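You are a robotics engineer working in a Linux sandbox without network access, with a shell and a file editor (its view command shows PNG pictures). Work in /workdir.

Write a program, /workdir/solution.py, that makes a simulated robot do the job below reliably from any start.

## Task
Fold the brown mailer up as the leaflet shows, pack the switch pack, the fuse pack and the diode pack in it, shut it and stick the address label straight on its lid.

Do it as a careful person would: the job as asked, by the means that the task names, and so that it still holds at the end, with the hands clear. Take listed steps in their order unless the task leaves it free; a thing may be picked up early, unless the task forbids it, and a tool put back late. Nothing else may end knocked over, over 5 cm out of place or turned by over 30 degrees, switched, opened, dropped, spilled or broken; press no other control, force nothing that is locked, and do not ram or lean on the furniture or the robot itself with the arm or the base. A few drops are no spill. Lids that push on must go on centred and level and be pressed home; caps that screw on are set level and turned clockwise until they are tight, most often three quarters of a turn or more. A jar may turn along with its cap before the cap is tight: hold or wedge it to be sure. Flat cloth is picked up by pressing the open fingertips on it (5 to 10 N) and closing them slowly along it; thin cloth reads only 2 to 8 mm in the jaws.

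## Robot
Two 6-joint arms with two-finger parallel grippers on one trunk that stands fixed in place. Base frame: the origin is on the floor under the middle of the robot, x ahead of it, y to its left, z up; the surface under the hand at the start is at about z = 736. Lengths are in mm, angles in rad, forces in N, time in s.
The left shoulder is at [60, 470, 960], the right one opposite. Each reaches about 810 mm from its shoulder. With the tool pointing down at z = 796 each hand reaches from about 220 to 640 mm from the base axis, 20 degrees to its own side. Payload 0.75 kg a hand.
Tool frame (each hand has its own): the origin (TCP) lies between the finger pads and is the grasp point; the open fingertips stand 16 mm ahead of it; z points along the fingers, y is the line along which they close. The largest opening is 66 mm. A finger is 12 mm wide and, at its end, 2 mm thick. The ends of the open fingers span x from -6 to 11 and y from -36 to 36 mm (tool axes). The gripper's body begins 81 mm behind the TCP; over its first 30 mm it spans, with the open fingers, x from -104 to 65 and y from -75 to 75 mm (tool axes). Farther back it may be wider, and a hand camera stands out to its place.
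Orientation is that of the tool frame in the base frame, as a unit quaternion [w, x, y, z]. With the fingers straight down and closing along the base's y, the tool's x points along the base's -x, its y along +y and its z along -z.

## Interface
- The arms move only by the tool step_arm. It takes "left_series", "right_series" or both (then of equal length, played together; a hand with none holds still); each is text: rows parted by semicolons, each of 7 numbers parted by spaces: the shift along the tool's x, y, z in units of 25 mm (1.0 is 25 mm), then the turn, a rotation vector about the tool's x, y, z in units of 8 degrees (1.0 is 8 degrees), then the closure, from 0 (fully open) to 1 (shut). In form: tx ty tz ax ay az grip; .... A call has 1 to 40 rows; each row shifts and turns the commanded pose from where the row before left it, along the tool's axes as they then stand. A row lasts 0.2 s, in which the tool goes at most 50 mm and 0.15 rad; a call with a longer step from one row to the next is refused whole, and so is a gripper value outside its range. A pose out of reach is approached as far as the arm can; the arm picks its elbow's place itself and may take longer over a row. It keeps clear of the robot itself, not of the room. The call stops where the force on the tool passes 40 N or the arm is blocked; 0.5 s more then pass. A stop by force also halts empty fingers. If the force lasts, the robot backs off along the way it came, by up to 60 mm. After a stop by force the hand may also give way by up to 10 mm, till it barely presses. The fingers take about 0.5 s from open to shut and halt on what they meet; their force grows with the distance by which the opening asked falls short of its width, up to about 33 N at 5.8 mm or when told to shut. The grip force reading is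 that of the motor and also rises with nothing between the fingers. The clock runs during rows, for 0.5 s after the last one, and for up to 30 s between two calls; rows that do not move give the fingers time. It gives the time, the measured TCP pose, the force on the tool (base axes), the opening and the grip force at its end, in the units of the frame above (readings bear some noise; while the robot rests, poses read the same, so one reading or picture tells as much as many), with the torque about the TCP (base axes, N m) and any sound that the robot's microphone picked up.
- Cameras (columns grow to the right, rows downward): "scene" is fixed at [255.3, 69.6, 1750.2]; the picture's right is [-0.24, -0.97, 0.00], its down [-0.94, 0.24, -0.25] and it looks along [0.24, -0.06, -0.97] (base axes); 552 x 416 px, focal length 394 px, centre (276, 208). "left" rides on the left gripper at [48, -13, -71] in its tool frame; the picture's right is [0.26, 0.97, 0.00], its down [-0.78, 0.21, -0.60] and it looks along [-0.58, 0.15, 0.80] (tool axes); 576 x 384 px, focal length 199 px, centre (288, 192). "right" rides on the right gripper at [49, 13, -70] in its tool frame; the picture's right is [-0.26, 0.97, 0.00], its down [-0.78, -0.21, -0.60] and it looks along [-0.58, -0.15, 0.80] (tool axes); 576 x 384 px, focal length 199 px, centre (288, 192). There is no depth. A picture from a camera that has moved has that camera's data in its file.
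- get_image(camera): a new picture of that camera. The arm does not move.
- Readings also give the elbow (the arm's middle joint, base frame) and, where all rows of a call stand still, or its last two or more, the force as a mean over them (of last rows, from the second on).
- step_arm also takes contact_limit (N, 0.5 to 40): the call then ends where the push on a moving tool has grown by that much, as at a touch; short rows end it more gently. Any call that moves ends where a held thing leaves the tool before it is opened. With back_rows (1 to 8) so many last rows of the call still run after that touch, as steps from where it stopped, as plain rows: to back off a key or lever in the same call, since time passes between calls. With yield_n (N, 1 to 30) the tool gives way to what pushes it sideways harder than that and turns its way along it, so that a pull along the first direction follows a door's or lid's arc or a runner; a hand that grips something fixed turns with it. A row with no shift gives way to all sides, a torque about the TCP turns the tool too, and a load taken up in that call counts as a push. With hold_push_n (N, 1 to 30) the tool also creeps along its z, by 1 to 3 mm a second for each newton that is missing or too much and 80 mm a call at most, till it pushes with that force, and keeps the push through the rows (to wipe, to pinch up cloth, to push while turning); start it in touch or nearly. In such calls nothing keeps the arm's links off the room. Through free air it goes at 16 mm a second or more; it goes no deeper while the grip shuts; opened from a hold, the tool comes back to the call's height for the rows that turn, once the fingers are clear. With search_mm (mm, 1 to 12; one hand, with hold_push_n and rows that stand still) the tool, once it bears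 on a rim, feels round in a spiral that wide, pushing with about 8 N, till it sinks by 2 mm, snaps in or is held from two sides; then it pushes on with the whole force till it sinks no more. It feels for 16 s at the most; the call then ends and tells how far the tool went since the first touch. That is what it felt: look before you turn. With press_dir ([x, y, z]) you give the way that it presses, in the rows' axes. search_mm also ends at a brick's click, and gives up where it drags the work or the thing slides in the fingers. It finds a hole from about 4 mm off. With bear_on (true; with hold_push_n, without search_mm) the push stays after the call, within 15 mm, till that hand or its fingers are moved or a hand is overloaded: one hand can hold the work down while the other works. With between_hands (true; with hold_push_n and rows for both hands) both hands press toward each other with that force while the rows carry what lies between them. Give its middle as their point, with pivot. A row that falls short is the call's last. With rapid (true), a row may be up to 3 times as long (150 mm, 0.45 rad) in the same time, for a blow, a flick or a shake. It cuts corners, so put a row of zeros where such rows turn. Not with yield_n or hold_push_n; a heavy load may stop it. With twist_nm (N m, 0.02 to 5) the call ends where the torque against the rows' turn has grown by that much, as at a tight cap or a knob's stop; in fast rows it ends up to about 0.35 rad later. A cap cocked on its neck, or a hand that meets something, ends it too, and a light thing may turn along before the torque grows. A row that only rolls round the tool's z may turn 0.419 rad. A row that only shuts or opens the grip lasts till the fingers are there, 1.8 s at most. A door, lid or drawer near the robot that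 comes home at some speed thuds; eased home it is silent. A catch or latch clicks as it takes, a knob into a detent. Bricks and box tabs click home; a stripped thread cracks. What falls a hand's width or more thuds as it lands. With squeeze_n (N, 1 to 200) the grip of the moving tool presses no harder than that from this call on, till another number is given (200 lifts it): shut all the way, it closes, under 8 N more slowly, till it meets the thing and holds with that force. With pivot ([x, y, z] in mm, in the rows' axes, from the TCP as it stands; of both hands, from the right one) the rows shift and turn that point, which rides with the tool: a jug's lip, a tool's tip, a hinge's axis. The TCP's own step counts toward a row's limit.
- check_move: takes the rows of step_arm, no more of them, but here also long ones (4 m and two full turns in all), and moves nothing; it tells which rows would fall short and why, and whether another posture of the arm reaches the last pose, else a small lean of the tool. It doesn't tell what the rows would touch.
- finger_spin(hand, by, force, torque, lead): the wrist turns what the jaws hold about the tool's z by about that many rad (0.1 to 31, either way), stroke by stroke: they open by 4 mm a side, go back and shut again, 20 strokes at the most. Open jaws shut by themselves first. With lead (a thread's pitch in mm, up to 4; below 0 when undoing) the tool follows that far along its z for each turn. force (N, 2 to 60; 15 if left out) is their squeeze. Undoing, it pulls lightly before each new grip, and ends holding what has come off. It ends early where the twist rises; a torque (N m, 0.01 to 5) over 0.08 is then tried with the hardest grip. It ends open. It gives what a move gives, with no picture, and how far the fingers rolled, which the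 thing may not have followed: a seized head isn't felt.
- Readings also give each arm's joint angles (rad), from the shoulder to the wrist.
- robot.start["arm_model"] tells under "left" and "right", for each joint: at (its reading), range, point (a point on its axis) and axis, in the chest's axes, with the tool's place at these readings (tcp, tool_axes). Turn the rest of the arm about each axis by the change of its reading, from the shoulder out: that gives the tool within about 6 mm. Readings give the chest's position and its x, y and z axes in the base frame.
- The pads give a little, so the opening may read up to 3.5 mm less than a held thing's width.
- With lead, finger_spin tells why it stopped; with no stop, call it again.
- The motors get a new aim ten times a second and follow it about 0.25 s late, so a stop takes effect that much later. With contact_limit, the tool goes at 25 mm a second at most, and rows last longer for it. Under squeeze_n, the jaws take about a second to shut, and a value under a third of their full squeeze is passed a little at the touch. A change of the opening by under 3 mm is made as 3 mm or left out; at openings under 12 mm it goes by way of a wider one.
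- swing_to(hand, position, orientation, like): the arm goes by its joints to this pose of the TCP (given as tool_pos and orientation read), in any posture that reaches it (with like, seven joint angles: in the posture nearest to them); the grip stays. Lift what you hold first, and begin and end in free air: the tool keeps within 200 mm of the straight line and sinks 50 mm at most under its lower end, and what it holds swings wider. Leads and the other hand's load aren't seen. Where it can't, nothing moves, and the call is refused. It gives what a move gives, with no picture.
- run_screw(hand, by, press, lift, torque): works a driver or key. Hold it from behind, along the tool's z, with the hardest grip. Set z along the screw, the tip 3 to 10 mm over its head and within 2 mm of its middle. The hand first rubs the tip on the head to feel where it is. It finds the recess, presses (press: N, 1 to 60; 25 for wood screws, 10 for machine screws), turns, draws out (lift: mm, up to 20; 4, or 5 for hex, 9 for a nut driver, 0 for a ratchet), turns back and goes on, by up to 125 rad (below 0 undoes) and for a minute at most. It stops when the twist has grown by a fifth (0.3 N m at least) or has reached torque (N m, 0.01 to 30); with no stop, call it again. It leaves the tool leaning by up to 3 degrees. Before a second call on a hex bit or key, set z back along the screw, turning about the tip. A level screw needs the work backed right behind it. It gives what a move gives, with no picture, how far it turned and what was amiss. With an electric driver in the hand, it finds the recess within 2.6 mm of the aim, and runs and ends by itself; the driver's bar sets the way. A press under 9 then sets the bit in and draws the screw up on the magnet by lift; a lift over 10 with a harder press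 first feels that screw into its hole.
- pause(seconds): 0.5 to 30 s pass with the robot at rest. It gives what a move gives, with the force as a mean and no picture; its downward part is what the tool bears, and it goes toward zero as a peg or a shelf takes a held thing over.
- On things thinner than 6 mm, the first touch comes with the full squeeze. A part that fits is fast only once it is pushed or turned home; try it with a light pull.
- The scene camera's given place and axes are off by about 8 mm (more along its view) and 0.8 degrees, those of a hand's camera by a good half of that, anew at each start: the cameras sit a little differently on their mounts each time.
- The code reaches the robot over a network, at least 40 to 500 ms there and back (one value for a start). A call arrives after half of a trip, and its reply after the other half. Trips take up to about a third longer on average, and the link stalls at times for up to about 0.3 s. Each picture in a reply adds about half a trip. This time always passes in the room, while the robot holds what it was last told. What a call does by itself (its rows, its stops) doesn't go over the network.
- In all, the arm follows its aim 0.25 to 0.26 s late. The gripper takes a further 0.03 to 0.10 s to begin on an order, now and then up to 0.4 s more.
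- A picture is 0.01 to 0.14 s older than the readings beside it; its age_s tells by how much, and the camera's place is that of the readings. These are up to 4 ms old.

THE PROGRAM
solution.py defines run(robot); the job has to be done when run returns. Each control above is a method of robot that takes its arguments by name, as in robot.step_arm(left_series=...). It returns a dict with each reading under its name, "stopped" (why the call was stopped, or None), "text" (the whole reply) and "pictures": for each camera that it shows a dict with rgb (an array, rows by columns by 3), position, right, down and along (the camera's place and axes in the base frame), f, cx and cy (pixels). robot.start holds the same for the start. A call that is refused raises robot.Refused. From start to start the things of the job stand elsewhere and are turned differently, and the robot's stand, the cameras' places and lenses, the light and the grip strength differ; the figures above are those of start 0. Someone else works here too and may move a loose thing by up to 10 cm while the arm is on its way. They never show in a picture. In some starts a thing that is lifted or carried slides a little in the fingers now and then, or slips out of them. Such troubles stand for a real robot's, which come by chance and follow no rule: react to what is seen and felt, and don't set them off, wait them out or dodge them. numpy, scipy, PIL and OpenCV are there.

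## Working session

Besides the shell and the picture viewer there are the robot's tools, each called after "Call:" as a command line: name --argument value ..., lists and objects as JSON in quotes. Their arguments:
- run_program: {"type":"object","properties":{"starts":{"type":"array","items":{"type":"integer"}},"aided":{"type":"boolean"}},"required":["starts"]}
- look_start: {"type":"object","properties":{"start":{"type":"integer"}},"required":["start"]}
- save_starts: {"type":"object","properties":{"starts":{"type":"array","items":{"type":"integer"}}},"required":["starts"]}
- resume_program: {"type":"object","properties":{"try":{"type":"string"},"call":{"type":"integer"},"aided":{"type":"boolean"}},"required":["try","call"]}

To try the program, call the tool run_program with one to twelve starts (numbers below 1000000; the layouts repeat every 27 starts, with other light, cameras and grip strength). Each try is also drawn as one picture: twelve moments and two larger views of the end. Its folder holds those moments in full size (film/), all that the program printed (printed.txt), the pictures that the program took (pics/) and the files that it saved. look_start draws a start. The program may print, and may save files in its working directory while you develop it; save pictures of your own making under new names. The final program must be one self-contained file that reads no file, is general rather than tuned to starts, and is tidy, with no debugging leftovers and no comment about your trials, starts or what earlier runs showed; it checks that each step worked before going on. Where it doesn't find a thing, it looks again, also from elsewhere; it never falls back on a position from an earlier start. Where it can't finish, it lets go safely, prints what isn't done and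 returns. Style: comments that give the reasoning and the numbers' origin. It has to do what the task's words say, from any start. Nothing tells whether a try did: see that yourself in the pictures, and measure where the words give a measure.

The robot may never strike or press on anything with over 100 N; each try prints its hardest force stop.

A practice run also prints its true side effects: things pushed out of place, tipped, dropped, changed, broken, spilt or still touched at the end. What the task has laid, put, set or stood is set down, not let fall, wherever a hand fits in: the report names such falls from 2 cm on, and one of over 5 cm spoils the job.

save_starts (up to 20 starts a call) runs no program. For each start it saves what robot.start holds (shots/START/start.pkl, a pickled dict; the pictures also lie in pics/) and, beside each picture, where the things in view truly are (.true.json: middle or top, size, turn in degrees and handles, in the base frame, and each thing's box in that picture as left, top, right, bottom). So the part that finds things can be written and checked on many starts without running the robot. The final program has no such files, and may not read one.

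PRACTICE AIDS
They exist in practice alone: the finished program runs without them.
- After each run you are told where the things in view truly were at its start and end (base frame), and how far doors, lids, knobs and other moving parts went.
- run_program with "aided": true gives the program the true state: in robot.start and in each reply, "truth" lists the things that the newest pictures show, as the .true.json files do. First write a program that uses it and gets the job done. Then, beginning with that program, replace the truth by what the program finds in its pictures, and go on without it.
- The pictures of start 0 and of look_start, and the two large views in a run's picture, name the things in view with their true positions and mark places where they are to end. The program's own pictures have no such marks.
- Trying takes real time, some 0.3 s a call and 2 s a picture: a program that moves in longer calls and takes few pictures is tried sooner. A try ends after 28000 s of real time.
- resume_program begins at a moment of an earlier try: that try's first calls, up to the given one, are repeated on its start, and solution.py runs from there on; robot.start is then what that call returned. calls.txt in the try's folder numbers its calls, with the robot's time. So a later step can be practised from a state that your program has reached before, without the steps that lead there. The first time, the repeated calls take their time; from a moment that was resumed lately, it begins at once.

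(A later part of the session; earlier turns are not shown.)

```bash
cd /workdir && cat src/50_room.py; cat src/30_kinematics.py; cat /tmp/a232.py; cat dev/replay.py dev/hooks.py dev/aid.py; cat go.sh all.sh build.py
```

```text
# ---------------------------------------------------------------------------
# The other things on the table
# ---------------------------------------------------------------------------

PACKS = {'switch pack': (56.0, 40.0), 'fuse pack': (52.0, 32.0), 'diode pack': (58.0, 36.0)}
PACK_HEIGHT = 16.0
LABEL = (70.0, 46.0)
LABEL_HEIGHT = 75.5
# The label lies on its feeder's front edge; the feeder's middle is this far along the label's y.
FEEDER, FEEDER_BEHIND = (120.0, 120.0), 60.0

# How things look from above: rectangles round one middle, with colours divided by the table's.
WHITE = (1.6, 1.4, 1.25)
LOOKS = {name: [(size, colour), (np.multiply(size, (0.89, 0.74)), WHITE)] for (name, size), colour
         in zip(PACKS.items(), ((0.35, 0.6, 1.05), (1.5, 0.35, 0.27), (0.5, 0.9, 0.48)))}
LOOKS['label'] = [(LABEL, WHITE)]
ON_TABLE, ON_FEEDER, ON_CARD = (1.0, 1.0, 1.0), (0.5, 0.47, 0.45), (0.9, 0.62, 0.42)
SURE = 0.6  # a thing's picture correlates with its looks by more than this
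SURE_IN_BOX = 0.45  # there a pack has its neighbours in the picture too
SURE_ANYWHERE = {**dict.fromkeys(PACKS, SURE), 'fuse pack': 0.69}  # the torch is red and white too


def hues(rgb, brightness):
    """Two colour ratios and the brightness, with the given weight; all are 0 on the table."""
    red, green, blue = np.moveaxis(rgb, 2, 0)
    grey = rgb.mean(2)
    return np.dstack([(red - blue) / (grey + 0.1), (2 * green - red - blue) / (grey + 0.1), brightness * (grey - 1)])


def spot(view, name, ground, near, spread, yaws, cell):
    """Find a pack or the label by its looks on a ground of this colour; near is at the height of its top.
    Gives the correlation and the pose of its top."""
    width, brightness = (100, 3.0) if name == 'label' else (80, 0.4)

    def draw(yaw, ticks):
        local = apply(turn(Z, -yaw), np.stack(np.meshgrid(ticks, ticks, [0.0]), -1)[:, :, 0])
        rgb = np.full(local.shape, ground)
        for size, colour in LOOKS[name]:
            inside = (np.divide(size, 2) - abs(local[..., :2])).min(-1)
            rgb += (colour - rgb) * np.clip(inside / cell + 0.5, 0, 1)[..., None]
        return hues(cv2.GaussianBlur(rgb, (0, 0), 0.8), brightness)

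    return best_match(view, hues(view.rgb, brightness), draw, width, np.asarray(near), spread, yaws, cell,
                      cv2.TM_CCOEFF_NORMED)


def spot_loose(view, name, table_z, leftward=0.0):
    """The same anywhere on the table ahead, or that far to the side.  The label's feeder faces the robot."""
    if name in PACKS:
        return spot(view, name, ON_TABLE, (480, leftward, table_z + PACK_HEIGHT), 390, range(0, 180, 10), 3)
    return spot(view, name, ON_FEEDER, (560, 100, table_z + LABEL_HEIGHT), 280, range(-175, 0, 5), 3)


def spot_closely(view, name, ground, guess, spread=25.0, turns=24):
    """The same for a thing whose pose is roughly known; it need not lie level."""
    score, view = 0.0, copy.copy(view)
    for spread, yaws, cell in ((spread, range(-turns, turns + 1, 4), 2.0), (3.0, np.arange(-4, 4.1, 0.5), 0.7)):
        eye, view.pose = view.pose, inverse(guess) @ view.pose
        score, found = spot(view, name, ground, np.zeros(3), spread, yaws, cell)
        guess, view.pose = guess @ found, eye
    return score, guess


def fit_label(view, pose):
    """Fit the label's outline against the card.  That tells its turn to about half a degree, and how it droops."""
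    corners = rectangle_corners(LABEL)
    points = np.linspace(corners, np.roll(corners, -1, 0), 24)[2:-2].reshape(-1, 3)
    along = np.cross(Z, np.trunc(points / (*np.divide(LABEL, 2), 1)))
    steps, drift = np.arange(-2, 2.1, 0.25), np.zeros(6)
    stiffness = np.diag(0.15 / np.r_[np.radians([3, 3, 30]), 30, 30, 1]) ** 2  # px of noise over the doubts
    for _ in range(4):
        point = apply(pose, points)
        pixel, normal, slope = view.edges(point, rotate(pose, along))
        blue = sample(view.rgb[..., 2], pixel[:, None] + normal[:, None] * steps[:, None])
        fall = np.maximum(-np.gradient(blue, axis=1), 1e-4) ** 3
        on_card = sample(view.warmth, pixel + 3 * normal) > 0.45
        if on_card.mean() < 0.4:
            break
        offset = (fall @ steps / fall.sum(1))[on_card]
        # The white is overexposed, which pushes all edges outward alike.
        jacobian = edge_wrenches(Edges(None, point, pixel, normal, slope, None), pose)[on_card]
        step, _ = robust_step(jacobian, offset - np.median(offset), 0.2, stiffness, drift)
        pose, drift = pose @ nudge(step), drift + step
    return pose


def disc(radius):
    return cv2.getStructuringElement(cv2.MORPH_ELLIPSE, (2 * int(radius) + 1,) * 2)


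def morph(mask, operation, radius):
    return cv2.morphologyEx(mask.astype(np.uint8), operation, disc(radius)) > 0


def rectangle_corners(size, z=0.0):
    return np.array([(-1, -1, 1), (1, -1, 1), (1, 1, 1), (-1, 1, 1)]) * [size[0] / 2, size[1] / 2, z]


class Room:
    """What hands and mailer have to keep clear of, as plan views with a height each.

    A thing's picture, cast on the table from the scene camera, covers its true
    footprint, so the plans err on the safe side."""

    CELL = 4.0
    XS, YS = np.arange(-200, 1200, CELL), np.arange(-1100, 1100, CELL)
    # The robot's mounting plate ends at this x and z; a turret stands under each shoulder.
    PLATE_X, PLATE_Z, TURRET = 187.0, 833.0, 85.0

    def __init__(self, view, mailer, found):
        self.table_z, label = mailer.pose[2, 3], found['label']
        self.places = np.stack(np.meshgrid(self.XS, self.YS, [self.table_z], indexing='ij'), -1)[:, :, 0]
        pixels = view.project(self.places)
        bare = (cv2.GaussianBlur(abs(view.warmth), (0, 0), 1) < 0.085) & view.table & (view.grey > 0.5)
        plate = self.places[..., 0] < self.PLATE_X
        bare = morph((sample(bare, pixels) > 0.5) & ~plate, cv2.MORPH_OPEN, 2)
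        hull = cv2.convexHull(self.places[self.large(bare)][:, :2].astype(np.float32))
        hull = cv2.approxPolyDP(hull, 6, True)[:, 0]
        sides = np.roll(hull, -1, 0) - hull
        self.inward = -unit(sides[sides[:, 0].argmin()])  # along the table's left edge
        rightward = self.inward[::-1] * [1, -1]
        self.off_table = self.distances(self.polygon(hull))
        self.from_edge = self.distances(~self.polygon(hull))
        # The table goes on behind the leaflets and to the right of the picture.
        top = self.polygon(np.concatenate([hull + a * self.inward + b * rightward
                                           for a in (0, 500) for b in (0, 500)]))
        known = [mailer.corners(name) for name in NAMES]
        known += [apply(found[name], rectangle_corners(size)) for name, size in PACKS.items()]
        feeder = np.concatenate([apply(label, rectangle_corners(FEEDER, z) + FEEDER_BEHIND * Y)
                                 for z in (0, -LABEL_HEIGHT)])
        known += [feeder, apply(label, rectangle_corners(LABEL))]
        known = np.any([self.polygon(view.ground(view.project(c), self.table_z)) for c in known], 0)
        things = morph(top & ~plate & ~morph(bare, cv2.MORPH_DILATE, 1) & ~morph(known, cv2.MORPH_DILATE, 3),
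                       cv2.MORPH_OPEN, 3)
        depth = self.places[..., :2] @ self.inward - (hull @ self.inward).min()
        turrets = np.any([norm((self.places - s) * LEVEL) < self.TURRET for s in SHOULDER.values()], 0)
        # Small things are as low as the wooden block, large ones as the torch; the leaflets stand at the back.
        self.layers = {'things': (self.distances(things), self.table_z + 40),
                       'large things': (self.distances(self.large(things)), self.table_z + 82),
                       'leaflets': (self.distances(self.large(things & (depth > 400))), self.table_z + 270),
                       'feeder': (self.distances(self.polygon(feeder)), label[2, 3]),
                       'label': (self.distances(self.polygon(apply(label, rectangle_corners(LABEL)))), label[2, 3]),
                       'plate': (self.distances(plate), self.PLATE_Z),
                       'turrets': (self.distances(turrets), 1000.0)}
        self.put_packs(found)

    def put_packs(self, poses, wanted=None):
        """The mailer keeps clear of all packs, the hands only of those that they are not after."""
        for layer, names in (('all packs', set(PACKS)), ('packs', set(PACKS) - {wanted})):
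            plan = np.zeros(self.places.shape[:2], bool)
            for name in names & set(poses):
                plan |= self.polygon(apply(poses[name], rectangle_corners(PACKS[name])))
            self.layers[layer] = (self.distances(plan), self.table_z + PACK_HEIGHT)

    def polygon(self, points):
        """The plan of the points' convex hull."""
        cells = np.rint((points[:, :2] - [self.XS[0], self.YS[0]]) / self.CELL).astype(np.int32)
        plan = np.zeros(self.places.shape[:2], np.uint8)
        return cv2.fillConvexPoly(plan, cv2.convexHull(cells[:, ::-1].copy()), 1) > 0

    def large(self, plan):
        """The plan's connected patches of more than 80 cm2."""
        labels, _ = ndimage.label(plan)
        return plan & (np.bincount(labels.ravel())[labels] * self.CELL ** 2 > 8000)

    def distances(self, plan):
        cells = cv2.distanceTransform((~plan).astype(np.uint8), cv2.DIST_L2, cv2.DIST_MASK_PRECISE)
        return np.minimum(cells, 1000) * np.float32(self.CELL)

    def cells(self, points):
        return tuple(np.clip((points[..., k] - ticks[0]) / self.CELL + 0.5, 0, len(ticks) - 1).astype(np.int32)
                     for k, ticks in enumerate((self.XS, self.YS)))

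    def clearance(self, balls, layers=None):
        """The least gap between a set of balls and the things in the room."""
        plumb, nearest = self.cells(balls), np.inf
        # The leaflets lean back by 25 degrees; two thirds of that are counted on.
        slanted = self.cells(balls[..., :2] - 0.3 * (balls[..., 2:3] - self.table_z) * self.inward)
        for name in layers or self.layers.keys() - {'all packs'}:
            (distances, top), cells = self.layers[name], slanted if name == 'leaflets' else plumb
            nearest = np.minimum(nearest, distances[cells] ** 2 + np.maximum(balls[..., 2] - top, 0) ** 2)
        return (np.sqrt(nearest) - balls[..., 3]).min(-1)

    def crowding(self, mailer, stations):
        """How badly the mailer, in its present shape, lies at these stations: from 0 (well) to 1 (not at all)."""
        rim = apply(mailer.at(np.eye(4)).frames[EDGE_PANEL], EDGE_POINT)[::3]
        rim = moved_balls(stations, np.c_[rim, np.zeros(len(rim))])
        raised = rim[:, rim[0, :, 2] > self.table_z + 25]
        corners = moved_balls(stations, np.c_[PANELS['bottom'].outline, np.zeros((4, 2))])
        tight = [(35 - self.clearance(rim, ('things', 'large things', 'feeder'))) / 30,
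                 (35 - self.clearance(rim, ['all packs'])) / 27,
                 self.off_table[self.cells(corners)].max(1) / 45,
                 self.off_table[self.cells(rim)].max(1) / 400]
        if raised.size:
            tight.append((35 - self.clearance(raised, ('plate', 'label', 'leaflets'))) / 30)
        return np.max(tight, 0)
# ---------------------------------------------------------------------------
# The arms' kinematics and shape
# ---------------------------------------------------------------------------
# Six joints: waist, shoulder, elbow, forearm roll, wrist pitch, tool roll.  At
# zero the arm points straight up.  The lengths follow from the joints' places in
# robot.start["arm_model"].

UPPER_ARM, FOREARM, HAND = 305.85, 300.0, 199.7
JOINT_AXES = Z, Y, Y, Z, Y, Z
SHOULDER = {'left': np.array([60.0, 470.0, 960.0]), 'right': np.array([60.0, -470.0, 960.0])}
# The joints' ranges less a margin.  The wrist pitch stays well above zero and
# the elbow bent, because the robot's own solver loses its way at both.
JOINT_LOW = np.array([-2.6, -1.2, 0.3, -2.95, 0.3, -2.95])
JOINT_HIGH = np.array([2.6, 1.37, 2.7, 2.95, 2.1, 2.95])

OPEN = 66.0
# A fingertip is a chisel edge at this z of the tool, between these two x.
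TIP_Z, TIP_X = 15.5, (-1.0, 8.5)
TIP = np.array([np.mean(TIP_X), 0.0, TIP_Z])
FINGER_TAPER = 0.38  # how much thicker a finger gets per mm from its tip


def link_frames(shoulder, q):
    """The frames of the six joints and, last, of the tool."""
    frames = [shift(shoulder)]
    for j, (axis, length) in enumerate(zip(JOINT_AXES, (0, 0, UPPER_ARM, FOREARM, 0, 0))):
        frames.append(frames[-1] @ shift(length * Z) @ turn(axis, np.degrees(q[..., j])))
    return frames[1:] + [frames[-1] @ shift(HAND * Z)]


def forward(shoulder, q):
    return link_frames(shoulder, q)[-1]


def backward(shoulder, tool):
    """Joints for a tool pose, elbow up and wrist pitch positive.  Out of reach,
    the elbow comes out straight, which is outside its allowed range."""
    wrist = apply(tool, -HAND * Z) - shoulder
    cos_elbow = np.clip((dot(wrist, wrist) - UPPER_ARM ** 2 - FOREARM ** 2) / (2 * UPPER_ARM * FOREARM), -1, 1)
    waist, elbow = np.arctan2(wrist[..., 1], wrist[..., 0]), np.arccos(cos_elbow)
    lift = (np.arctan2(norm(wrist[..., :2]), wrist[..., 2])
            - np.arctan2(FOREARM * np.sin(elbow), UPPER_ARM + FOREARM * cos_elbow))
    forearm = (turn(Z, np.degrees(waist)) @ turn(Y, np.degrees(lift + elbow)))[..., :3, :3]
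    m = np.swapaxes(forearm, -1, -2) @ tool[..., :3, :3]
    return np.stack([waist, lift, elbow, np.arctan2(m[..., 1, 2], m[..., 0, 2]),
                     np.arccos(np.clip(m[..., 2, 2], -1, 1)), np.arctan2(m[..., 2, 1], -m[..., 2, 0])], -1)


def joint_margin(q):
    """How far (rad) the nearest joint is from its end.  The wrist bends less toward
    the side of the big camera, which would meet the forearm."""
    camera_side = 2.1 - 0.55 * np.clip(-1.3 * np.cos(q[..., 5]), 0, 1) - q[..., 4]
    return np.minimum(np.minimum(q - JOINT_LOW, JOINT_HIGH - q).min(-1), camera_side)


def trunk_gap(shoulder, tool):
    """The robot keeps the centre line of an arm 222 mm from the base's axis.  This is how much farther it is."""
    wrist = apply(tool, -HAND * Z)
    points = [shoulder + share * (wrist - shoulder) for share in (0.7, 0.85, 1)]
    return norm(np.array(points + [apply(tool, -HAND / 2 * Z), tool[..., :3, 3]]) * LEVEL).min(0) - 222


def shut_hand():
    """Balls (x, y, z, radius in the tool frame) that fill the shut hand, and how they move as it opens."""
    balls = []
    for back in (3, 8, 15, 24, 36, 52, 70):  # each finger is a wedge that widens from its tip
        r = min(1 + 0.21 * back, 14)
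        balls += [(x, side * 0.95 * r, TIP_Z - back, r) for side in (-1, 1)
                  for x in (TIP_X[0] - 0.4 * back + r, TIP_X[1] + 0.24 * back - r)]
    opening = np.sign(balls) * [0, 0.5, 0, 0]
    balls += [(x, y, -90, 15) for x in (-10, 10) for y in (-63, 63)]  # the ends of the fingers' rail
    balls += [(0, y, -95, 24) for y in (-36, 36)]
    balls += [(52, 0, -84, 19), (-80, 0, -112, 32)]  # the two cameras
    balls += [(-4, 0, -112, 38), (0, 0, -158, 36), (0, 0, -HAND, 42)]  # motors and wrist
    return np.array(balls, float), np.pad(opening, ((0, len(balls) - len(opening)), (0, 0)))


SHUT_HAND, OPENING = shut_hand()
# The fingers' tips, middles and roots and the hand's body; they suffice for coarse checks.
SPARSE = np.r_[4, 7, 16, 19, 24:39]


def hand_balls(gap, which=slice(None)):
    return SHUT_HAND[which] + np.multiply.outer(gap, OPENING[which])


def moved_balls(pose, balls):
    centres = balls[..., :3] @ np.swapaxes(pose[..., :3, :3], -1, -2) + pose[..., None, :3, 3]
    return np.concatenate([centres, np.broadcast_to(balls[..., 3:], centres.shape[:-1] + (1,))], -1)


FOREARM_BALLS = np.array([(0, 0, z, 40) for z in (0, 60, 120, 180, 240)], float)


def balls_apart(a, b):
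    """The least gap between two sets of balls."""
    gaps = norm(a[..., :, None, :3] - b[..., None, :, :3]) - a[..., :, None, 3] - b[..., None, :, 3]
    return gaps.min((-1, -2))
import sys; sys.path.insert(0,'/workdir/dev'); from replay import *
np.set_printoptions(suppress=True,precision=2,linewidth=200)
b=bench('170_start232/state_51'); name='fuse pack'; b.want(name); an=b.anchor(name); print(an[:3,3],yaw_of(an))
st=taking(name,any_grips())
for arm in b.rig.arms:
    for w in range(len(st.ways.cost)):
        T=np.array([an@k.tool[w] for k in st.keys]); q=arm.solve(T); z=-T[2,:3,2]
        cl=min(b.room.clearance(moved_balls(t,hand_balls(k.gap,SPARSE[4:]))) for t,k in zip(T,st.keys))
        jm=joint_margin(q).min(); tg=trunk_gap(arm.shoulder,T)
        if jm>0 and tg.min()>0: print(arm.name,w,f'az{heading(z):.0f} el{np.degrees(np.arcsin(z[2])):.0f} jm{jm:.2f} clear{cl:.0f}',tg.round())
"""offline bench fed with the pictures of a run: b=bench(state); feed(b,run,n) sets the arms for the look at picture n"""
import sys,os,gzip,pickle,json,glob; sys.path.insert(0,'/workdir'); from lib import *; import lib
from PIL import Image
def bench(f):
    st=pickle.load(gzip.open(f'/workdir/runs/{f}.gz')); b=Job.__new__(Job); b.rig=Rig.__new__(Rig); b.rig.left,b.rig.right=b.rig.arms=[Arm.__new__(Arm) for _ in range(2)]
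    for a,d in zip(b.rig.arms,st['arms']): a.__dict__.update(d)
    b.rig.__dict__.update(st['rig']); b.mailer=Mailer(st['pose'],st['angles']); b.room=Room.__new__(Room); b.room.__dict__.update(st['room']); b.__dict__.update(st['rest']); return b
def feed(b,run,n):
    P={}
    for k in range(n,n+3):
        g=glob.glob(f'/workdir/runs/{run}/pics/{k:03d}_*.png')
        if not g: break
        c=g[0][:-4].split('_')[-1]
        if c in P: break
        P[c]=dict(json.load(open(g[0][:-4]+'.json')),rgb=np.array(Image.open(g[0]).convert('RGB')))
    b.rig.robot=type('R',(),{'get_image':staticmethod(lambda camera:{'pictures':P})})
    arms=[a for a in b.rig.arms if a.name in P]
    for a in arms:
        t=camera_pose(P[a.name])@inverse(a.nominal_mount); a.reply=dict(a.reply,**{a.name+'_tool_pos':t[:3,3],a.name+'_orientation':np.roll(Rotation.from_matrix(t[:3,:3]).as_quat(),1)})
    return arms
def show(m): return f'({m.pose[0,3]:.0f},{m.pose[1,3]:.0f})/{yaw_of(m.pose):.0f} '+' '.join(f"{''.join(w[0] for w in k.split())}{v:.0f}" for k,v in m.angles.items() if abs(v)>4)
# ---- development hooks (not part of the final program) ----
import pickle, time, os, sys, traceback, json
np.set_printoptions(suppress=True, linewidth=220, precision=1)
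SHORT={'bottom':'tip','front wall':'F','back wall':'B','right front ear':'RFe','right back ear':'RBe','left front ear':'LFe','left back ear':'LBe','right outer wall':'Ro','right wall top':'Rt','right inner wall':'Ri','left outer wall':'Lo','left wall top':'Lt','left inner wall':'Li','lid':'lid','right wing':'Rw','left wing':'Lw','tuck':'tuck'}
def tname(n): return 'brown mailer '+{'tuck':'tuck flap','right wing':'right lid wing','left wing':'left lid wing'}.get(n,n)
def astr(A): return ' '.join(f'{SHORT[k]}{v:.0f}' for k,v in A.items() if k in SHORT and abs(v)>1.5)
B=None
class Spy:
    def __init__(s,robot,n=0):
        s.r=robot; s.start=robot.start; s.Refused=robot.Refused; s.n=n; s.truth={}; s.fresh={}; s.f=open('log.txt','w',buffering=1); s.pk=open('log.pkl','wb'); s.t=0; s.t0=time.time(); s.note(robot.start)
        global SPY; SPY=s
    def note(s,r):
        s.fresh={t['name']:t for t in r.get('truth') or []}; s.truth.update(s.fresh); s.t=r.get('time',s.t)
    def __getattr__(s,k):
        if k.startswith('__'): raise AttributeError(k)
        def call(**kw):
            r=getattr(s.r,k)(**kw); s.n+=1; s.note(r)
            e={a:b for a,b in r.items() if a!='pictures'}; e.update(n=s.n,call=k,camera=kw.get('camera'),cmd=B and {a.name:(a.sent,a.q,a.sense,a.push,a.zero,a.trim,a.foot,a.mount) for a in B.rig.arms},mailer=B and B.mailer and (B.mailer.pose,B.mailer.angles),true=(s.truth.get('brown mailer'),s.angles()))
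            pickle.dump(e,s.pk); s.pk.flush()
            if r.get('stopped'): log('STOP',r['stopped'][11:50])
            for l in r.get('text','').split('\n'):
                if 'heard' in l or 'short' in l: INFO.append(l[:40].replace('heard: ','')+str(s.n))
            return r
        return call
    def angles(s):
        A={n:s.truth[tname(n)]['now'] for n in NAMES if tname(n) in s.truth}; t=s.truth.get('brown mailer',{}).get('tilt',0)
        return dict(A,bottom=t*(t>12))
    def tstr(s):
        m=s.truth.get('brown mailer')
        return (f"M{[int(v) for v in m['centre']]}/{m['yaw']:.0f}/{m['tilt']:.0f} " if m else '')+astr(s.angles())
def log(*a): print(SPY.n,f'{SPY.t:.0f}s',*a,file=SPY.f)
def save(b,tag):
    rig=b.rig
    st=dict(n=SPY.n,truth=SPY.truth,arms=[dict(a.__dict__,load=a.load and (a.load.name,tuple(a.load.grip),a.load.width,a.load.origin)) for a in rig.arms],rig={k:v for k,v in rig.__dict__.items() if k not in('robot','left','right','arms')},
            pose=b.mailer.pose,angles=b.mailer.angles,room=b.room.__dict__,rest={k:v for k,v in b.__dict__.items() if k not in('rig','mailer','room','cramped')})
    import gzip; pickle.dump(st,gzip.open(f'state_{SPY.n}.gz','wb',1)); log('SAVED',tag)
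def load(b):
    """resume: find the saved state whose readings equal robot.start"""
    import gzip,glob
    me=os.getcwd().split('_')[-1]
    for f in [os.environ['STATE']] if 'STATE' in os.environ else [f for f in open('/workdir/dev/resume.txt').read().split() if f.split('/')[0].split('_')[-1]==me]:
        st=pickle.load(gzip.open(f'/workdir/runs/{f}.gz' if '/' in f else f'/workdir/mock/{f}.gz'))
        if all(norm(np.subtract(st['arms'][0]['reply'][k],SPY.start[k]))<3 for k in('left_tool_pos','right_tool_pos')) and abs(st['arms'][0]['reply']['time']-SPY.start['time'])<10: break
    else: raise SystemExit('no state matches')
    SPY.n=st['n']; SPY.truth={**st['truth'],**SPY.truth}
    for a,d in zip(b.rig.arms,st['arms']): a.habits=np.zeros((2,6)); a.load=None; a.__dict__.update(d); a.load=a.load and Load(a.load[0],Ways(*a.load[1]),a.load[2],a.load[-1])
    b.rig.clicks=0; b.cramped=None; b.put_aside={}; b.rig.squeeze=200; b.delivered=set(); b.centred=False; b.label=None; b.latched=set(); b.wanted=None; b.cleared=st['angles']['back wall']>5; b.tries=Counter(); b.attempted={}; b.rig.__dict__.update(st['rig']); b.mailer=Mailer(st['pose'],st['angles']); b.room=Room.__new__(Room); b.room.__dict__.update(st['room']); b.__dict__.update(st['rest'])
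    if 'things' not in st['rest']: b.things=dict(b.packs,label=b.label); del b.packs; b.label=None
    b.room.put_packs(b.things,b.wanted)
def ps(p): return f'({p[0,3]:.1f},{p[1,3]:.1f})/{yaw_of(p):.1f}'
def wstr(p):
    w=p.stroke.ways; a=w.axes[p.way]; z=-a[:3,2]; az=heading(z); el=np.degrees(np.arcsin(np.clip(z[2],-1,1))); r=-yaw_of(inverse(leaning(az,el,0))@a)%360
    return f'{p.arm.name[0].upper()}@{w.spot[p.way].round().astype(int).tolist()} az{az:.0f} el{el:.0f} r{r:.0f} f{w.follow[p.way]}'.replace(', ',',')
def tipm(b,arm,finger=0,gap=OPEN): return apply(inverse(b.mailer.pose)@arm.tool(),fingertip(finger,gap))
def fm(b,arm): return rotate(inverse(b.mailer.pose),arm.reading('wrist_force')).round()
def trace(cls,name,show):
    f=getattr(cls,name)
    def g(self,*a,**k):
        r=f(self,*a,**k); t=show(self,r,*a,**k)
        if t: log(name,t)
        return r
    setattr(cls,name,g)
trace(Packer,'carry_over',lambda b,r,n,s,e:INFO.append(f"{n[0]}{s.anchor[:2,3].astype(int).tolist()}>{e.anchor[:2,3].astype(int).tolist()}".replace(' ','')))
trace(Packer,'draw_out',lambda b,r,*a:INFO.append(f'draw{SPY.n}'))
def _room(b,f=Job.make_room):
    INFO[:]=[]
    try: f(b)
    finally: log('FOLD room',*INFO)
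Job.make_room=_room
def errs(b):
    if not SPY.truth: return ''
    T=SPY.angles(); M=b.mailer.angles; f=lambda A,n:A.get(n,0)+(A.get(PANELS[n].parent,0) if 'inner' in n else 0)
    e=' '.join(f'{SHORT[n]}{f(M,n)-f(T,n):+.0f}' for n in NAMES if 'top' not in n and abs(f(M,n)-f(T,n))>8); m=SPY.truth['brown mailer']
    d=norm(b.mailer.corners('bottom').mean(0)[:2]-m['centre'][:2]); y=wrap(yaw_of(b.mailer.pose)-m['yaw'])
    return e+(f' d{d:.0f}/{y:.0f}' if d>11 or abs(y)>4 else '')
LAST=['']
def show_look(b,r,*a,**k):
    e=errs(b); key=re.sub(r'[-+0-9]','',e)
    if e and key!=LAST[0]: INFO.append(f'ERR{SPY.n}[{e}]')
    LAST[0]=key
    return f'{len(a)} fit{r:.0f} {ps(b.mailer.pose)} {astr(b.mailer.angles)} | {e}'
trace(Bench,'look',show_look)
trace(Bench,'fit_arms',lambda b,r,s:f'{len(s)} sightings')
trace(Handler,'drag',lambda b,r,parts,track:ps(track[-1]))
trace(Handler,'engage',lambda b,r,*a,**k:' '.join(map(wstr,r)))
def begin(robot,cls):
    global B
    if robot.start['time']>1:
        B=b=cls.__new__(cls); b.rig=Rig.__new__(Rig); b.rig.robot=Spy(robot); b.rig.left,b.rig.right=b.rig.arms=[Arm.__new__(Arm) for _ in range(2)]; load(b)
    else:
        B=b=cls(Spy(robot))
        b.set_up(); save(b,'cal')
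    return b
def run(robot):
    try: main(robot)
    except Exception: log(' < '.join(f'{f.name}:{f.lineno}' for f in traceback.extract_tb(sys.exc_info()[2])[::-1]),repr(sys.exc_info()[1]))
    raise SystemExit('test')
trace(Handler,'tow',lambda b,r,parts,track:wstr(parts[0])+ps(track[-1]))
def fine(name,rows=8):
    """log the true angles every few rows of this method"""
    f=getattr(Job,name)
    def g(b,*a,**k):
        global CALL_ROWS
        CALL_ROWS=rows; take=Rig.take; seen=[SPY.angles()]; o=[]
        def t(s,r):
            take(s,r); A=SPY.angles(); d={n:v for n,v in A.items() if abs(v-seen[0].get(n,0))>2.5}
            if d: seen[0].update(d); m=SPY.truth['brown mailer']; o.append(' '.join(f'{SHORT[k]}{v:.0f}' for k,v in d.items())+(f" T{m['tilt']:.0f}" if m['tilt']>1.5 else ''))
        Rig.take=t
        try: return f(b,*a,**k)
        finally:
            CALL_ROWS=40; Rig.take=take
            if o: log(name,'|'.join(o))
    setattr(Job,name,g)
def _rec(b,*a,f=Job.recover):
    save(b,''); INFO[:]=[]; f(b,*a)
    if INFO: log('recover',*INFO)
Job.recover=_rec
def tpk(b,n):
    t=SPY.truth.get('address label' if n=='label' else n)
    return f"{apply(inverse(b.mailer.pose),t['centre']).round().astype(int).tolist()}/{wrap(t['yaw']-yaw_of(b.mailer.pose),180):.0f}/{t.get('tilt',0):.0f}".replace(' ','') if t else ''
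INFO=[]
trace(Packer,'pick_up',lambda b,r,n,p:INFO.append(f"pick{SPY.n}{p.arm.name[0]}"))
trace(Packer,'find',lambda b,r,n:INFO.append(f'seen{(inverse(b.mailer.pose)@r)[:2,3].round().astype(int).tolist()}/{wrap(yaw_of(inverse(b.mailer.pose)@r),180):.0f} {tpk(b,n)}'))
_fold=Job.fold; _deliver=Job.deliver; _perform=Job.perform
def fold(b,step,f):
    ang=lambda:SPY.angles() if SPY.truth else b.mailer.angles
    save(b,''); A=ang(); n=SPY.n; INFO[:]=[]
    try: _fold(b,step,f)
    finally: log('FOLD',n,step.name.replace('the ','').replace('fold ','').replace('right','R').replace('left','L'),*INFO,'>',' '.join(f'{SHORT[k]}{v:.0f}' for k,v in ang().items() if abs(v-A.get(k,0))>5))
def perform(b,*a):
    save(b,''); INFO.append(f'@{SPY.n}'); _perform(b,*a)
def deliver(b,n):
    save(b,''); k=SPY.n; INFO[:]=[]
    try: _deliver(b,n)
    finally: log('DELIVER',k,n,*INFO)
def lay(b,f=Job.lay_label):
    save(b,''); k=SPY.n; INFO[:]=[]
    try: f(b)
    finally: log('DELIVER',k,'label',*INFO,b.label is not None and f'seen{b.label[:2,3].round().astype(int).tolist()}/{wrap(yaw_of(b.label),180):.0f}',tpk(b,'label'))
def dab(b,f=Job.dab_label):
    save(b,''); k=SPY.n; INFO[:]=[]
    try: f(b)
    finally: log('DELIVER',k,'dab',*INFO)
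def centre(b,f=Job.centre_packs):
    save(b,''); k=SPY.n; INFO[:]=[]
    try: f(b)
    finally: log('DELIVER',k,'centre',*INFO)
Job.centre_packs=centre
Job.lay_label=lay; Job.dab_label=dab
trace(Packer,'apply_label',lambda b,r,*p:INFO.append(' '.join(map(wstr,p))))
Job.fold=fold; Job.deliver=deliver; Job.perform=perform
trace(Handler,'drag',lambda b,r,parts,track:INFO.append('dD'[len(parts)-1]))
trace(Handler,'tow',lambda b,r,parts,track:INFO.append('t'))
def print(*a,file=None):
    import builtins
    builtins.print(*a,file=file) if file or not str(a[:1]).startswith("('While") else log('SETBACK',str(a[0]).split(': ',1)[-1].split('(')[0])
trace(Stations,'best_for',lambda s,r,*a:'none' if r is None else ps(s.poses[r]))
trace(Handler,'slide',lambda b,r,t:'' if r else 'no hold')
#!/bin/bash
# go.sh tail state : build and dry-run
cd /workdir; [ -n "$2" ] && echo "${@:2}" > dev/resume.txt; python3 build.py dev/aid.py dev/$1.py && python3 dev/mock.py | tail -${N:-14} | cut -c1-200
#!/bin/bash
# all.sh tail [layouts]: mock over layouts
cd /workdir; python3 build.py dev/aid.py dev/$1.py || exit; L=${@:2}; [ -z "$L" ] && L=$(seq 0 26)
mkdir -p /tmp/allsol; cp solution.py /tmp/allsol/; export SOLDIR=/tmp/allsol OMP_NUM_THREADS=1 OPENBLAS_NUM_THREADS=1
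echo $L | tr ' ' '\n' | xargs -P${P:-2} -I{} sh -c 'timeout 900 python3 dev/mock.py {} >/dev/null 2>&1'
for s in $L; do f=/tmp/mock/$s/log.txt; if grep -q DONE $f; then echo -n "$s:d$(grep -c drag $f)t$(grep -c tow $f)s$(grep -c SETB $f) "; else echo -n "$s:FAIL[$(tail -1 $f | cut -d" " -f3- | sed "s/SETBACK //;s/there is no place.*/place/;s/the arms find no hold.*/hold/" | cut -c1-150)] "; fi; done
"""python3 build.py [devtail.py]: concatenates src/*.py into lib.py and, with a tail or 'final', solution.py"""
import glob,sys
text='\n\n'.join(open(f).read() for f in sorted(glob.glob('/workdir/src/*.py')))
open('/workdir/lib.py','w').write(text)
if len(sys.argv)>1:
    tail='' if sys.argv[1]=='final' else '\n\n'+open('/workdir/dev/hooks.py').read()+'\n\n'+''.join(open(f).read() for f in sys.argv[1:])
    compile(text+tail,'solution.py','exec'); open('/workdir/solution.py','w').write(text+tail)
```

```bash
cd /workdir && sed -n 1,120p src/55_strokes.py; cat dev/x_job.py dev/mock.py
```

```text
# ---------------------------------------------------------------------------
# Strokes: what a hand does, told in the mailer's frame
# ---------------------------------------------------------------------------
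# A stroke can be made in many ways, with the hand leaning this way or that.
# All of them are worked out together, so that the arms can take their pick.

DOWN = turn(Y, 180)
BOTH = (1, -1)
ALL_ROUND = np.arange(0, 360, 15)
UPPER_ROLLS = (90, 135, 180, 225, 270)
TIPPING = 28.0  # lifting the front wall by that much leaves room for a fingertip under the sides

# axes: the tool's orientation.  spot: where it touches, on the flat blank.  finger: the
# one that touches (+-1, along the tool's y).  follow: the share of a panel's turn that the tool makes too.
Ways = namedtuple('Ways', 'axes spot finger follow cost')
# A pose on a stroke, for each way.  shape is how the mailer is bent by then;
# the hand has to be clear of all its panels but those named in touching.
Key = namedtuple('Key', 'tool gap shape touching speed push wait', defaults=((), 60.0, NO_PUSH, 0.0))


def leaning(azimuth, elevation, roll):
    """The orientation that has the wrist in this direction from the tip.  At roll 180
    the big camera is uppermost; at 90 the finger +1 is, at 270 the finger -1."""
    return turn(Z, azimuth) @ turn(Y, 90 - np.asarray(elevation)) @ DOWN @ turn(Z, -np.asarray(roll))


def all_ways(spots, azimuths, elevations, rolls, fingers=(1,), follows=(0,)):
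    spot, azimuth, elevation, roll, finger, follow = map(np.array, zip(*itertools.product(
        spots, azimuths, elevations, rolls, fingers, follows)))
    return Ways(leaning(azimuth, elevation, roll), spot.astype(float), finger, follow, np.zeros(len(spot)))


def some(ways, index):
    return Ways(*(values[index] for values in ways))


def fingertip(finger, gap):
    return TIP + np.multiply.outer(finger, Y) * gap / 2


def touching(axes, finger, gap, point, toward):
    """The tool pose in which the fingertip's corner that leads in this direction is at the point."""
    lead = np.clip(8 * rotate(inverse(axes), toward), -1, 1)
    return placed(axes, fingertip(finger, gap) + lead * (np.ptp(TIP_X) / 2, 0 if gap else 1.5, 0), point)


def backed_off(key, back=30.0, up=12.0):
    return key._replace(tool=shift(up * Z) @ key.tool @ shift(-back * Z), speed=100.0, push=NO_PUSH, wait=0.0)


class Stroke:
    """The ways in which keys_for(shape, ways) leaves the hand clear of table and mailer.
    The first two keys are free of the card; the third touches it or takes hold.
    Each of the variants gives other angles that some hinges may take meanwhile.
    toll(arm, ways, stations) gives further costs, by station and way."""

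    def __init__(self, shape, ways, keys_for, variants=(), picking=False, toll=None):
        self.keys_for, self.picking, self.toll = keys_for, picking, toll
        keys = keys_for(shape, ways)
        room, alive = np.full((2, len(ways.cost)), np.inf), np.arange(len(ways.cost))
        varied = [key._replace(shape=key.shape.bent(angles)) for key in keys[2:] for angles in variants]
        for key in keys[len(keys) // 2:] + keys[:len(keys) // 2] + varied:
            hand = hand_balls(key.gap)
            balls = moved_balls(key.tool[alive], hand)
            to_card = key.shape.distance(balls[..., :3], [n for n in NAMES if n not in key.touching])
            gaps = np.minimum(to_card - hand[:, 3], 1.5 * (balls[..., 2] - hand[:, 3]))
            # The farther from the tips, the less sure is a ball's place relative to the card.
            # The first key is reached at speed and before a close look.
            doubt = np.minimum(0.17 * (TIP_Z - hand[:, 2]), 20)
            shares = (gaps - 10) / 6 if key is keys[0] else (gaps + 1) / (doubt + 1)
            room[:, alive] = np.minimum(room[:, alive], [part.min(1) for part in np.split(shares, [20], 1)])
            alive = alive[room[:, alive].min(0) > 0.3]
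        # A finger that brushes the card does less harm than the hand's body.
        self.ways = some(ways._replace(cost=ways.cost + [2, 5] @ np.maximum([[1.0], [1.25]] - room, 0) ** 2), alive)
        self.keys = [key._replace(tool=key.tool[alive]) for key in keys]

    def keeping(self, index):
        """A copy with only these ways."""
        kept = copy.copy(self)
        kept.ways, kept.keys = some(self.ways, index), [key._replace(tool=key.tool[index]) for key in self.keys]
        return kept

    def thinned(self, count):
        """A copy with no more than that many ways, cheap ones by preference."""
        luck = np.random.default_rng(0).uniform(0, 3, len(self.ways.cost))
        return self.keeping(np.argsort(self.ways.cost + luck)[:count])

    def single(self, index, shape):
        """The keys of one way, for the mailer's shape as it is known now."""
        return [key._replace(tool=key.tool[0]) for key in self.keys_for(shape, some(self.ways, [index]))]


def pressing(shape, spots, variants=(), push=-18 * Z, elevations=(43, 54, 68)):
    """The shut fingertips come down on one of these spots (in the mailer's frame)."""
    def keys_for(shape, ways):
        on = Key(touching(ways.axes, 1, 0, ways.spot, -Z), 0, shape, speed=12, push=push, wait=0.2)
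        return [backed_off(on, 20, 25), backed_off(on, 0, 6), on]

    return Stroke(shape, all_ways(spots, ALL_ROUND[::2], elevations, UPPER_ROLLS), keys_for, variants)


def bearing_down(shape, name, force):
    """The shut fingers lie across the hinge at the top of this panel and press it down."""
    def keys_for(shape, ways):
        point = apply(shape.frame[name], ways.spot) + (MID + 10 * FINGER_TAPER) * Z
        tool = touching(ways.axes, 1, 0, point, -Z) @ shift(10 * Z)
        on = Key(tool, 0, shape, speed=12, push=-force * Z, wait=1.0)
        far, near = backed_off(on, 20, 25), backed_off(on, 0, 7)
        return [far, near, on._replace(push=on.push / 2), on, near, far]

    azimuths = heading(PANELS[name].outward) + np.arange(-45, 46, 15)
    return Stroke(shape, all_ways(spots_on(name, 0, (-15, 0, 15), MID), azimuths, (14, 22, 30), UPPER_ROLLS), keys_for)


def rocking(shape, name, spots, goal, force):
    """The shut fingertips press a panel down, at one of these spots of the blank, until the goal is reached."""
    def keys_for(shape, ways):
        arc = [Key(touching(ways.axes, 1, 0, apply(bent.frame[name], ways.spot), -Z), 0, bent, speed=40)
               for bent in on_the_way(shape, [goal])]
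        home = arc[-1]._replace(push=-force * Z, wait=1.5)
def main(robot):
    b=begin(robot,Job); b.work(); b.finish(); log('DONE',f'{time.time()-SPY.t0:.0f}s real')
"""dry run of solution.py from a saved state, without physics or pictures: python3 dev/mock.py [state]"""
import sys,os,gzip,pickle; sys.path.insert(0,os.environ.get('SOLDIR','/workdir'))
os.makedirs('/tmp/mock',exist_ok=True); os.chdir('/tmp/mock')
import solution as S, numpy as np
f=sys.argv[1] if len(sys.argv)>1 else open('/workdir/dev/resume.txt').read().split()[0]
st=pickle.load(gzip.open(f'/workdir/runs/{f}.gz' if '/' in f else f'/workdir/mock/{f}.gz'))
d='/tmp/mock/'+f.replace('/','_'); os.makedirs(d,exist_ok=True); os.chdir(d)
os.environ['STATE']=f
class R:
    start=st['arms'][0]['reply']; Refused=KeyError
def move(self,*paths,**k):
    for p in paths:
        if p.rows:
            for r in p.rows: p.arm.command(r)
    S.SPY.t+=.2*max([len(p.rows) for p in paths],default=0)+1; S.SPY.n+=1; self.clicks+=1
S.Rig.move=move; S.Rig.settle=lambda *a,**k:None; S.Rig.pause=lambda *a:None; S.Arm.joints=lambda s:s.q
def look(s,*a,guesses=(),**k):
    if guesses: s.mailer=guesses[0]
    s.room.put_packs(s.things,s.wanted); return 1
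S.Bench.look=look; S.Rig.view=lambda *a:None; S.fit_label=lambda v,p:p; S.spot_closely=lambda v,n,c,g,*a,**k:(1,g); S.Arm.reading=lambda s,k:np.array(s.gap+8*(s.gap>0) if 'grip' in k else [0,0,0.]); S.MOCK=True; S.save=lambda *a:None
try: S.run(R)
except SystemExit: pass
print(open('log.txt').read(),end='')
import resource; open('log.txt','a').write(f'MEM {resource.getrusage(0).ru_maxrss//1000}\n') if 'DONE' in open('log.txt').read() else 0
```

```bash
cd /workdir && cat > /tmp/b232.py <<'E'
import sys; sys.path.insert(0,'/workdir/dev'); from replay import *
np.set_printoptions(suppress=True,precision=2,linewidth=200)
b=bench('170_start232/state_51'); name='fuse pack'; b.want(name); an=b.anchor(name); print(an[:3,3],yaw_of(an))
print({k:(v[:2,3].round(),round(float(yaw_of(v)))) for k,v in b.things.items()}, show(b.mailer))
ways=grips([(x,0,-10) for x in (-14,-7,0,7,14)], range(0,360,15), (35,45,55,65,75,85), range(0,360,15))
ways=some(ways,(abs(ways.axes[:,1,1])>0.95)&(abs(ways.axes[:,0,1])<0.1)); print(len(ways.cost))
st=taking(name,ways)
for arm in b.rig.arms:
    c=way_costs(b.room,arm,st,an[None])[0]
    for w in cheapest(c,10):
        T=np.array([an@k.tool[w] for k in st.keys]); q=arm.solve(T); z=-T[2,:3,2]
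        cl={L:round(float(min(b.room.clearance(moved_balls(t,hand_balls(k.gap,SPARSE[4:])),[L]) for t,k in zip(T,st.keys)))) for L in b.room.layers if L!='all packs'}
        jm=joint_margin(q).min(); tg=trunk_gap(arm.shoulder,T)
        print(arm.name,w,f'c{c[w]:.1f} x{ways.spot[w,0]} az{heading(z):.0f} el{np.degrees(np.arcsin(z[2])):.0f} jm{jm:.2f}',ways.axes[w,:3,1],min(cl,key=cl.get),min(cl.values()),tg.min().round())
E
python3 /tmp/b232.py; ls runs/169_start232; cat runs/169_start232/printed.txt; ls runs | grep -E "start(16|43|70|97|124|151|178|205)$"
```

```text
[228.    45.   734.08] 59.99999999999999
{'switch pack': (array([300., 150.]), 70), 'fuse pack': (array([228.,  45.]), 60), 'diode pack': (array([396., 102.]), 150), 'label': (array([479., 139.]), -115)} (316,-171)/-94 
800
left 643 c1.2 x14.0 az45 el55 jm0.49 [-0. -1.  0.] plate 22 25.0
left 629 c1.9 x7.0 az0 el75 jm0.45 [-0.   -1.   -0.04] plate 18 26.0
left 513 c1.9 x7.0 az45 el55 jm0.49 [-0.02  0.98 -0.18] plate 19 21.0
left 637 c2.1 x7.0 az30 el65 jm0.48 [-0.01 -1.   -0.07] plate 22 24.0
left 644 c2.5 x14.0 az45 el65 jm0.43 [0. 1. 0.] plate 16 28.0
left 625 c2.5 x7.0 az-15 el75 jm0.42 [-0.04 -0.98 -0.21] plate 17 26.0
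left 642 c2.5 x14.0 az45 el55 jm0.49 [0. 1. 0.] packs 16 30.0
left 512 c2.5 x7.0 az45 el55 jm0.48 [ 0.02 -0.98  0.18] packs 16 25.0
left 382 c2.5 x0.0 az45 el55 jm0.48 [-0.08 -0.95  0.29] packs 16 20.0
left 633 c2.7 x7.0 az15 el75 jm0.48 [-0.05 -0.99 -0.15] plate 14 26.0
right 629 c2.4 x7.0 az0 el75 jm0.07 [-0.   -1.   -0.04] plate 18 22.0
right 625 c2.7 x7.0 az-15 el75 jm0.14 [-0.04 -0.98 -0.21] plate 17 25.0
right 499 c3.1 x7.0 az0 el75 jm0.11 [-0.01  1.   -0.07] plate 14 21.0
right 617 c3.3 x7.0 az-45 el75 jm0.25 [-0.05 -0.95 -0.3 ] plate 14 24.0
right 621 c3.3 x7.0 az-30 el75 jm0.20 [-0.   -1.   -0.06] plate 14 25.0
right 495 c3.4 x7.0 az-15 el75 jm0.17 [-0.05  0.99 -0.15] plate 14 21.0
right 503 c4.1 x7.0 az15 el75 jm0.04 [-0.08  0.95 -0.29] plate 12 16.0
calls.txt
film
film.png
pics
printed.txt
solution.py
Giving up: 6 tries to pack the fuse pack have failed.
Not done: pack the fuse pack, pack the diode pack, centre the packs, fold the right wing, fold the left wing, crease the tuck flap, shut the lid, press the lid home, lay the label on, press the label down.
107_start43
143_start124
155_start178
163_start205
```

```bash
cd /workdir && grep -l "draw[0-9]" runs/*/log.txt | head -20; grep -h "draw[0-9]" runs/*/log.txt | cut -c1-200 | head; cat > /tmp/c232.py <<'E'
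import sys; sys.path.insert(0,'/workdir/dev'); from replay import *
import time
np.set_printoptions(suppress=True,precision=2,linewidth=200)
b=bench('170_start232/state_51'); name='fuse pack'; b.room.put_packs({})
def G(xs,az,els):
    ways=grips([(x,0,-10) for x in xs], range(0,360,az), els, range(0,360,az))
    return some(ways,(abs(ways.axes[:,1,1])>0.95)&(abs(ways.axes[:,0,1])<0.1))
xs=np.arange(205,300,10.); ys=np.arange(-150,301,50.); yaws=np.arange(0,180,15)
x,y,w=np.meshgrid(xs,ys,yaws,indexing='ij'); P=lying(x,y,b.room.table_z,w).reshape(-1,4,4)
ok=np.array([apply(p,rectangle_corners(PACKS[name]))[:,0].min()>190 for p in P]).reshape(x.shape)
print('edge',b.room.from_edge[b.room.cells(np.array([[x,45,0] for x in xs]))])
for lab,ways in (('old',any_grips()),('3x90',G((-14,0,14),90,(55,65,75,85))),('3x90+45',G((-14,0,14),90,(45,55,65,73,85))),('3x45',G((-14,0,14),45,(45,55,65,73,85)))):
    st=taking(name,ways); t=time.time()
    c=np.min([least_costs(b.room,a,st,P) for a in b.rig.arms],0).reshape(x.shape)
    print(lab,len(st.ways.cost),round(time.time()-t,1)); print(np.c_[xs,(~np.isfinite(c)&ok).sum(2),ok.sum(2)[:,0]].astype(int)[:8])
E
python3 /tmp/c232.py
```

```text
runs/103_start4/log.txt
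runs/106_start37/log.txt
runs/107_start30/log.txt
runs/107_start39/log.txt
runs/107_start44/log.txt
runs/131_start71/log.txt
runs/143_start111/log.txt
runs/143_start118/log.txt
runs/143_start124/log.txt
runs/145_start152/log.txt
runs/145_start159/log.txt
runs/155_start172/log.txt
644 1430s DELIVER 593 fuse pack t draw604 t pick635l @638 seen[-2, 4]/90 [0,6,11]/89/0
474 930s DELIVER 443 fuse pack draw452 pick459l @462 seen[5, 2]/-90 [5,-1,10]/-90/0
495 1018s DELIVER 458 diode pack draw468 pick475l d[400,168]>[379,155] pick486l @489 seen[42, 1]/-88 [40,2,12]/-89/0
561 1200s DELIVER 515 fuse pack t draw537 pick544l @547 seen[4, 3]/-90 [-2,4,11]/-90/0
585 1198s DELIVER 530 diode pack t draw554 t pick571l @574 seen[40, 2]/-90 [39,-1,11]/90/0
502 1092s DELIVER 465 diode pack t draw485 pick493l @496 seen[38, 2]/89 [38,-1,11]/89/0
512 1016s DELIVER 472 diode pack draw484 pick493l d[401,162]>[394,160] pick503l @506 seen[39, 1]/-89 [37,4,11]/-89/0
555 1065s DELIVER 501 fuse pack t draw520 t pick545l @548 seen[4, 3]/89 [6,1,11]/90/0
536 1084s DELIVER 513 fuse pack t draw534
533 1030s DELIVER 506 diode pack draw515 pick522l @525 seen[42, 3]/-90 [41,-1,10]/90/0
edge [ 16.  28.  36.  48.  56.  68.  76.  88.  96. 108.]
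old 24 0.3
[[205   0   0   0   0   0   0   0   0   0   0   0]
 [215   3   3   3   3   3   3   3   3   3   3   3]
 [225   5   5   5   5   5   5   5   5   5   5  12]
 [235   0   0   0   0   0   0   0   0   0   0  12]
 [245   0   0   0   0   0   0   0   0   0   0  12]
 [255   0   0   0   0   0   0   0   0   0   0  12]
 [265   0   0   0   0   0   0   0   0   0   0  12]
 [275   0   0   0   0   0   0   0   0   0   0  12]]
3x90 72 0.7
[[205   0   0   0   0   0   0   0   0   0   0   0]
 [215   3   3   3   3   3   3   3   3   3   3   3]
 [225   3   3   3   3   3   3   3   3   3   3  12]
 [235   0   0   0   0   0   0   0   0   0   0  12]
 [245   0   0   0   0   0   0   0   0   0   0  12]
 [255   0   0   0   0   0   0   0   0   0   0  12]
 [265   0   0   0   0   0   0   0   0   0   0  12]
 [275   0   0   0   0   0   0   0   0   0   0  12]]
3x90+45 72 0.7
[[205   0   0   0   0   0   0   0   0   0   0   0]
 [215   3   3   3   3   3   3   3   3   3   3   3]
 [225   3   3   3   3   3   3   3   3   3   3  12]
 [235   3   3   3   3   3   3   3   3   3   3  12]
 [245   3   3   3   3   3   3   3   3   3   3  12]
 [255   1   1   1   1   1   1   1   1   1   1  12]
 [265   0   0   0   0   0   0   0   0   0   0  12]
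 [275   0   0   0   0   0   0   0   0   0   0  12]]
3x45 120 1.2
[[205   0   0   0   0   0   0   0   0   0   0   0]
 [215   3   3   3   3   3   3   3   3   3   3   3]
 [225   3   3   3   3   3   3   3   3   3   3  12]
 [235   1   1   1   1   1   1   1   1   1   1  12]
 [245   0   0   0   0   0   0   0   0   0   0  12]
 [255   0   0   0   0   0   0   0   0   0   0  12]
 [265   0   0   0   0   0   0   0   0   0   0  12]
 [275   0   0   0   0   0   0   0   0   0   0  12]]
```

```bash
cd /workdir && ls shots | wc -l; python3 - <<'E'
import json,glob,collections
R=[]
for f in glob.glob('/workdir/shots/*/pics/*scene*.true.json'):
    s=int(f.split('/')[3]); T=json.load(open(f)); T=T if isinstance(T,list) else T.get('things',T)
    for t in T:
        if 'pack' in t['name']: R.append((round(t['centre'][0]),round(t['centre'][1]),round(t['yaw']%180),t['name'][0],s,s%27))
print(sorted(R)[:25]); print(sorted(R)[-6:])
E
```

```text
32
[(273, 19, 45, 's', 13, 13), (274, 100, 164, 's', 26, 26), (277, 38, 122, 's', 7, 7), (277, 38, 122, 's', 34, 7), (279, 143, 122, 's', 14, 14), (281, 330, 118, 'f', 11, 11), (282, 131, 97, 'd', 24, 24), (285, 176, 164, 'd', 22, 22), (288, 94, 85, 's', 6, 6), (288, 96, 139, 's', 15, 15), (290, 185, 75, 's', 11, 11), (293, 75, 155, 's', 22, 22), (294, 248, 109, 's', 3, 3), (295, 185, 109, 'd', 26, 26), (297, 167, 172, 's', 1, 1), (298, 217, 76, 's', 58, 4), (300, -19, 141, 'd', 21, 21), (301, -8, 158, 'f', 1, 1), (302, 19, 166, 'd', 6, 6), (305, 65, 39, 's', 8, 8), (308, 115, 121, 's', 4, 4), (308, 144, 87, 'f', 3, 3), (311, 44, 79, 'f', 12, 12), (313, 56, 73, 'f', 24, 24), (314, 56, 131, 'd', 9, 9)]
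[(598, 109, 152, 'd', 0, 0), (598, 109, 152, 'd', 27, 0), (598, 109, 152, 'd', 54, 0), (603, 42, 5, 'f', 58, 4), (647, 206, 50, 'f', 4, 4), (673, 184, 5, 'f', 31, 4)]
```

```bash
cd /workdir && cat > /tmp/d232.py <<'E'
import sys; sys.path.insert(0,'/workdir/dev'); from replay import *
np.set_printoptions(suppress=True,precision=2,linewidth=200)
b=bench('170_start232/state_51'); name='fuse pack'; del b.things['switch pack']; b.want(name); an=b.anchor(name)
for k in range(4):
    parts=b.new_place(name,pressing(NOWHERE, [PACK_HEIGHT * Z], push=-9 * Z), taking(name, any_grips()), 50, 0)
    if not parts: print('none'); continue
    p=parts[0]; T=an@p.stroke.keys[2].tool[p.way]; z=-T[:3,2]
    print(p.arm.name,parts[1].anchor[:2,3]-an[:2,3],f'az{heading(z):.0f} el{np.degrees(np.arcsin(z[2])):.0f}',p.arm.solve(T))
E
python3 /tmp/d232.py; sed -n 586,602p runs/169_start232/calls.txt | cut -c1-220; ls runs/169_start232/pics | tail -150 | grep png | tr '\n' ' ' | cut -c1-600
```

```text
left [37.1  24.21] az-0 el54 [-0.96  1.09  1.11 -0.51  1.36 -2.31]
left [37.56 20.48] az-0 el54 [-0.96  1.09  1.11 -0.51  1.36 -2.31]
left [46.42 27.58] az-0 el54 [-0.96  1.09  1.11 -0.51  1.36 -2.31]
left [37.99 18.38] az-0 el54 [-0.96  1.09  1.11 -0.51  1.36 -2.31]
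586 1346.6 s get_image
587 1347.3 s get_image
588 1355.0 s step_arm
589 1356.5 s step_arm
590 1358.2 s step_arm
591 1359.6 s step_arm
592 1361.5 s step_arm
593 1362.9 s step_arm
594 1366.1 s step_arm
595 1368.4 s step_arm
596 1372.8 s step_arm
597 1373.3 s get_image
598 1379.8 s step_arm
599 1381.3 s step_arm
600 1382.7 s step_arm
601 1384.4 s step_arm
602 1385.8 s step_arm
522_scene.png 523_left.png 524_right.png 526_scene.png 527_right.png 528_left.png 533_scene.png 534_right.png 544_scene.png 545_left.png 546_right.png 548_scene.png 549_right.png 550_left.png 556_scene.png 557_right.png 566_scene.png 567_left.png 568_right.png 570_scene.png 571_right.png 572_left.png 577_scene.png 578_right.png 589_scene.png 590_left.png 591_right.png 593_left.png 600_scene.png 601_left.png 606_left.png 608_scene.png 609_right.png 614_scene.png 615_right.png 625_scene.png 636_scene.png 646_scene.png 647_left.png 648_right.png 650_scene.png 660_scene.png 662_scene.png 663_right
```

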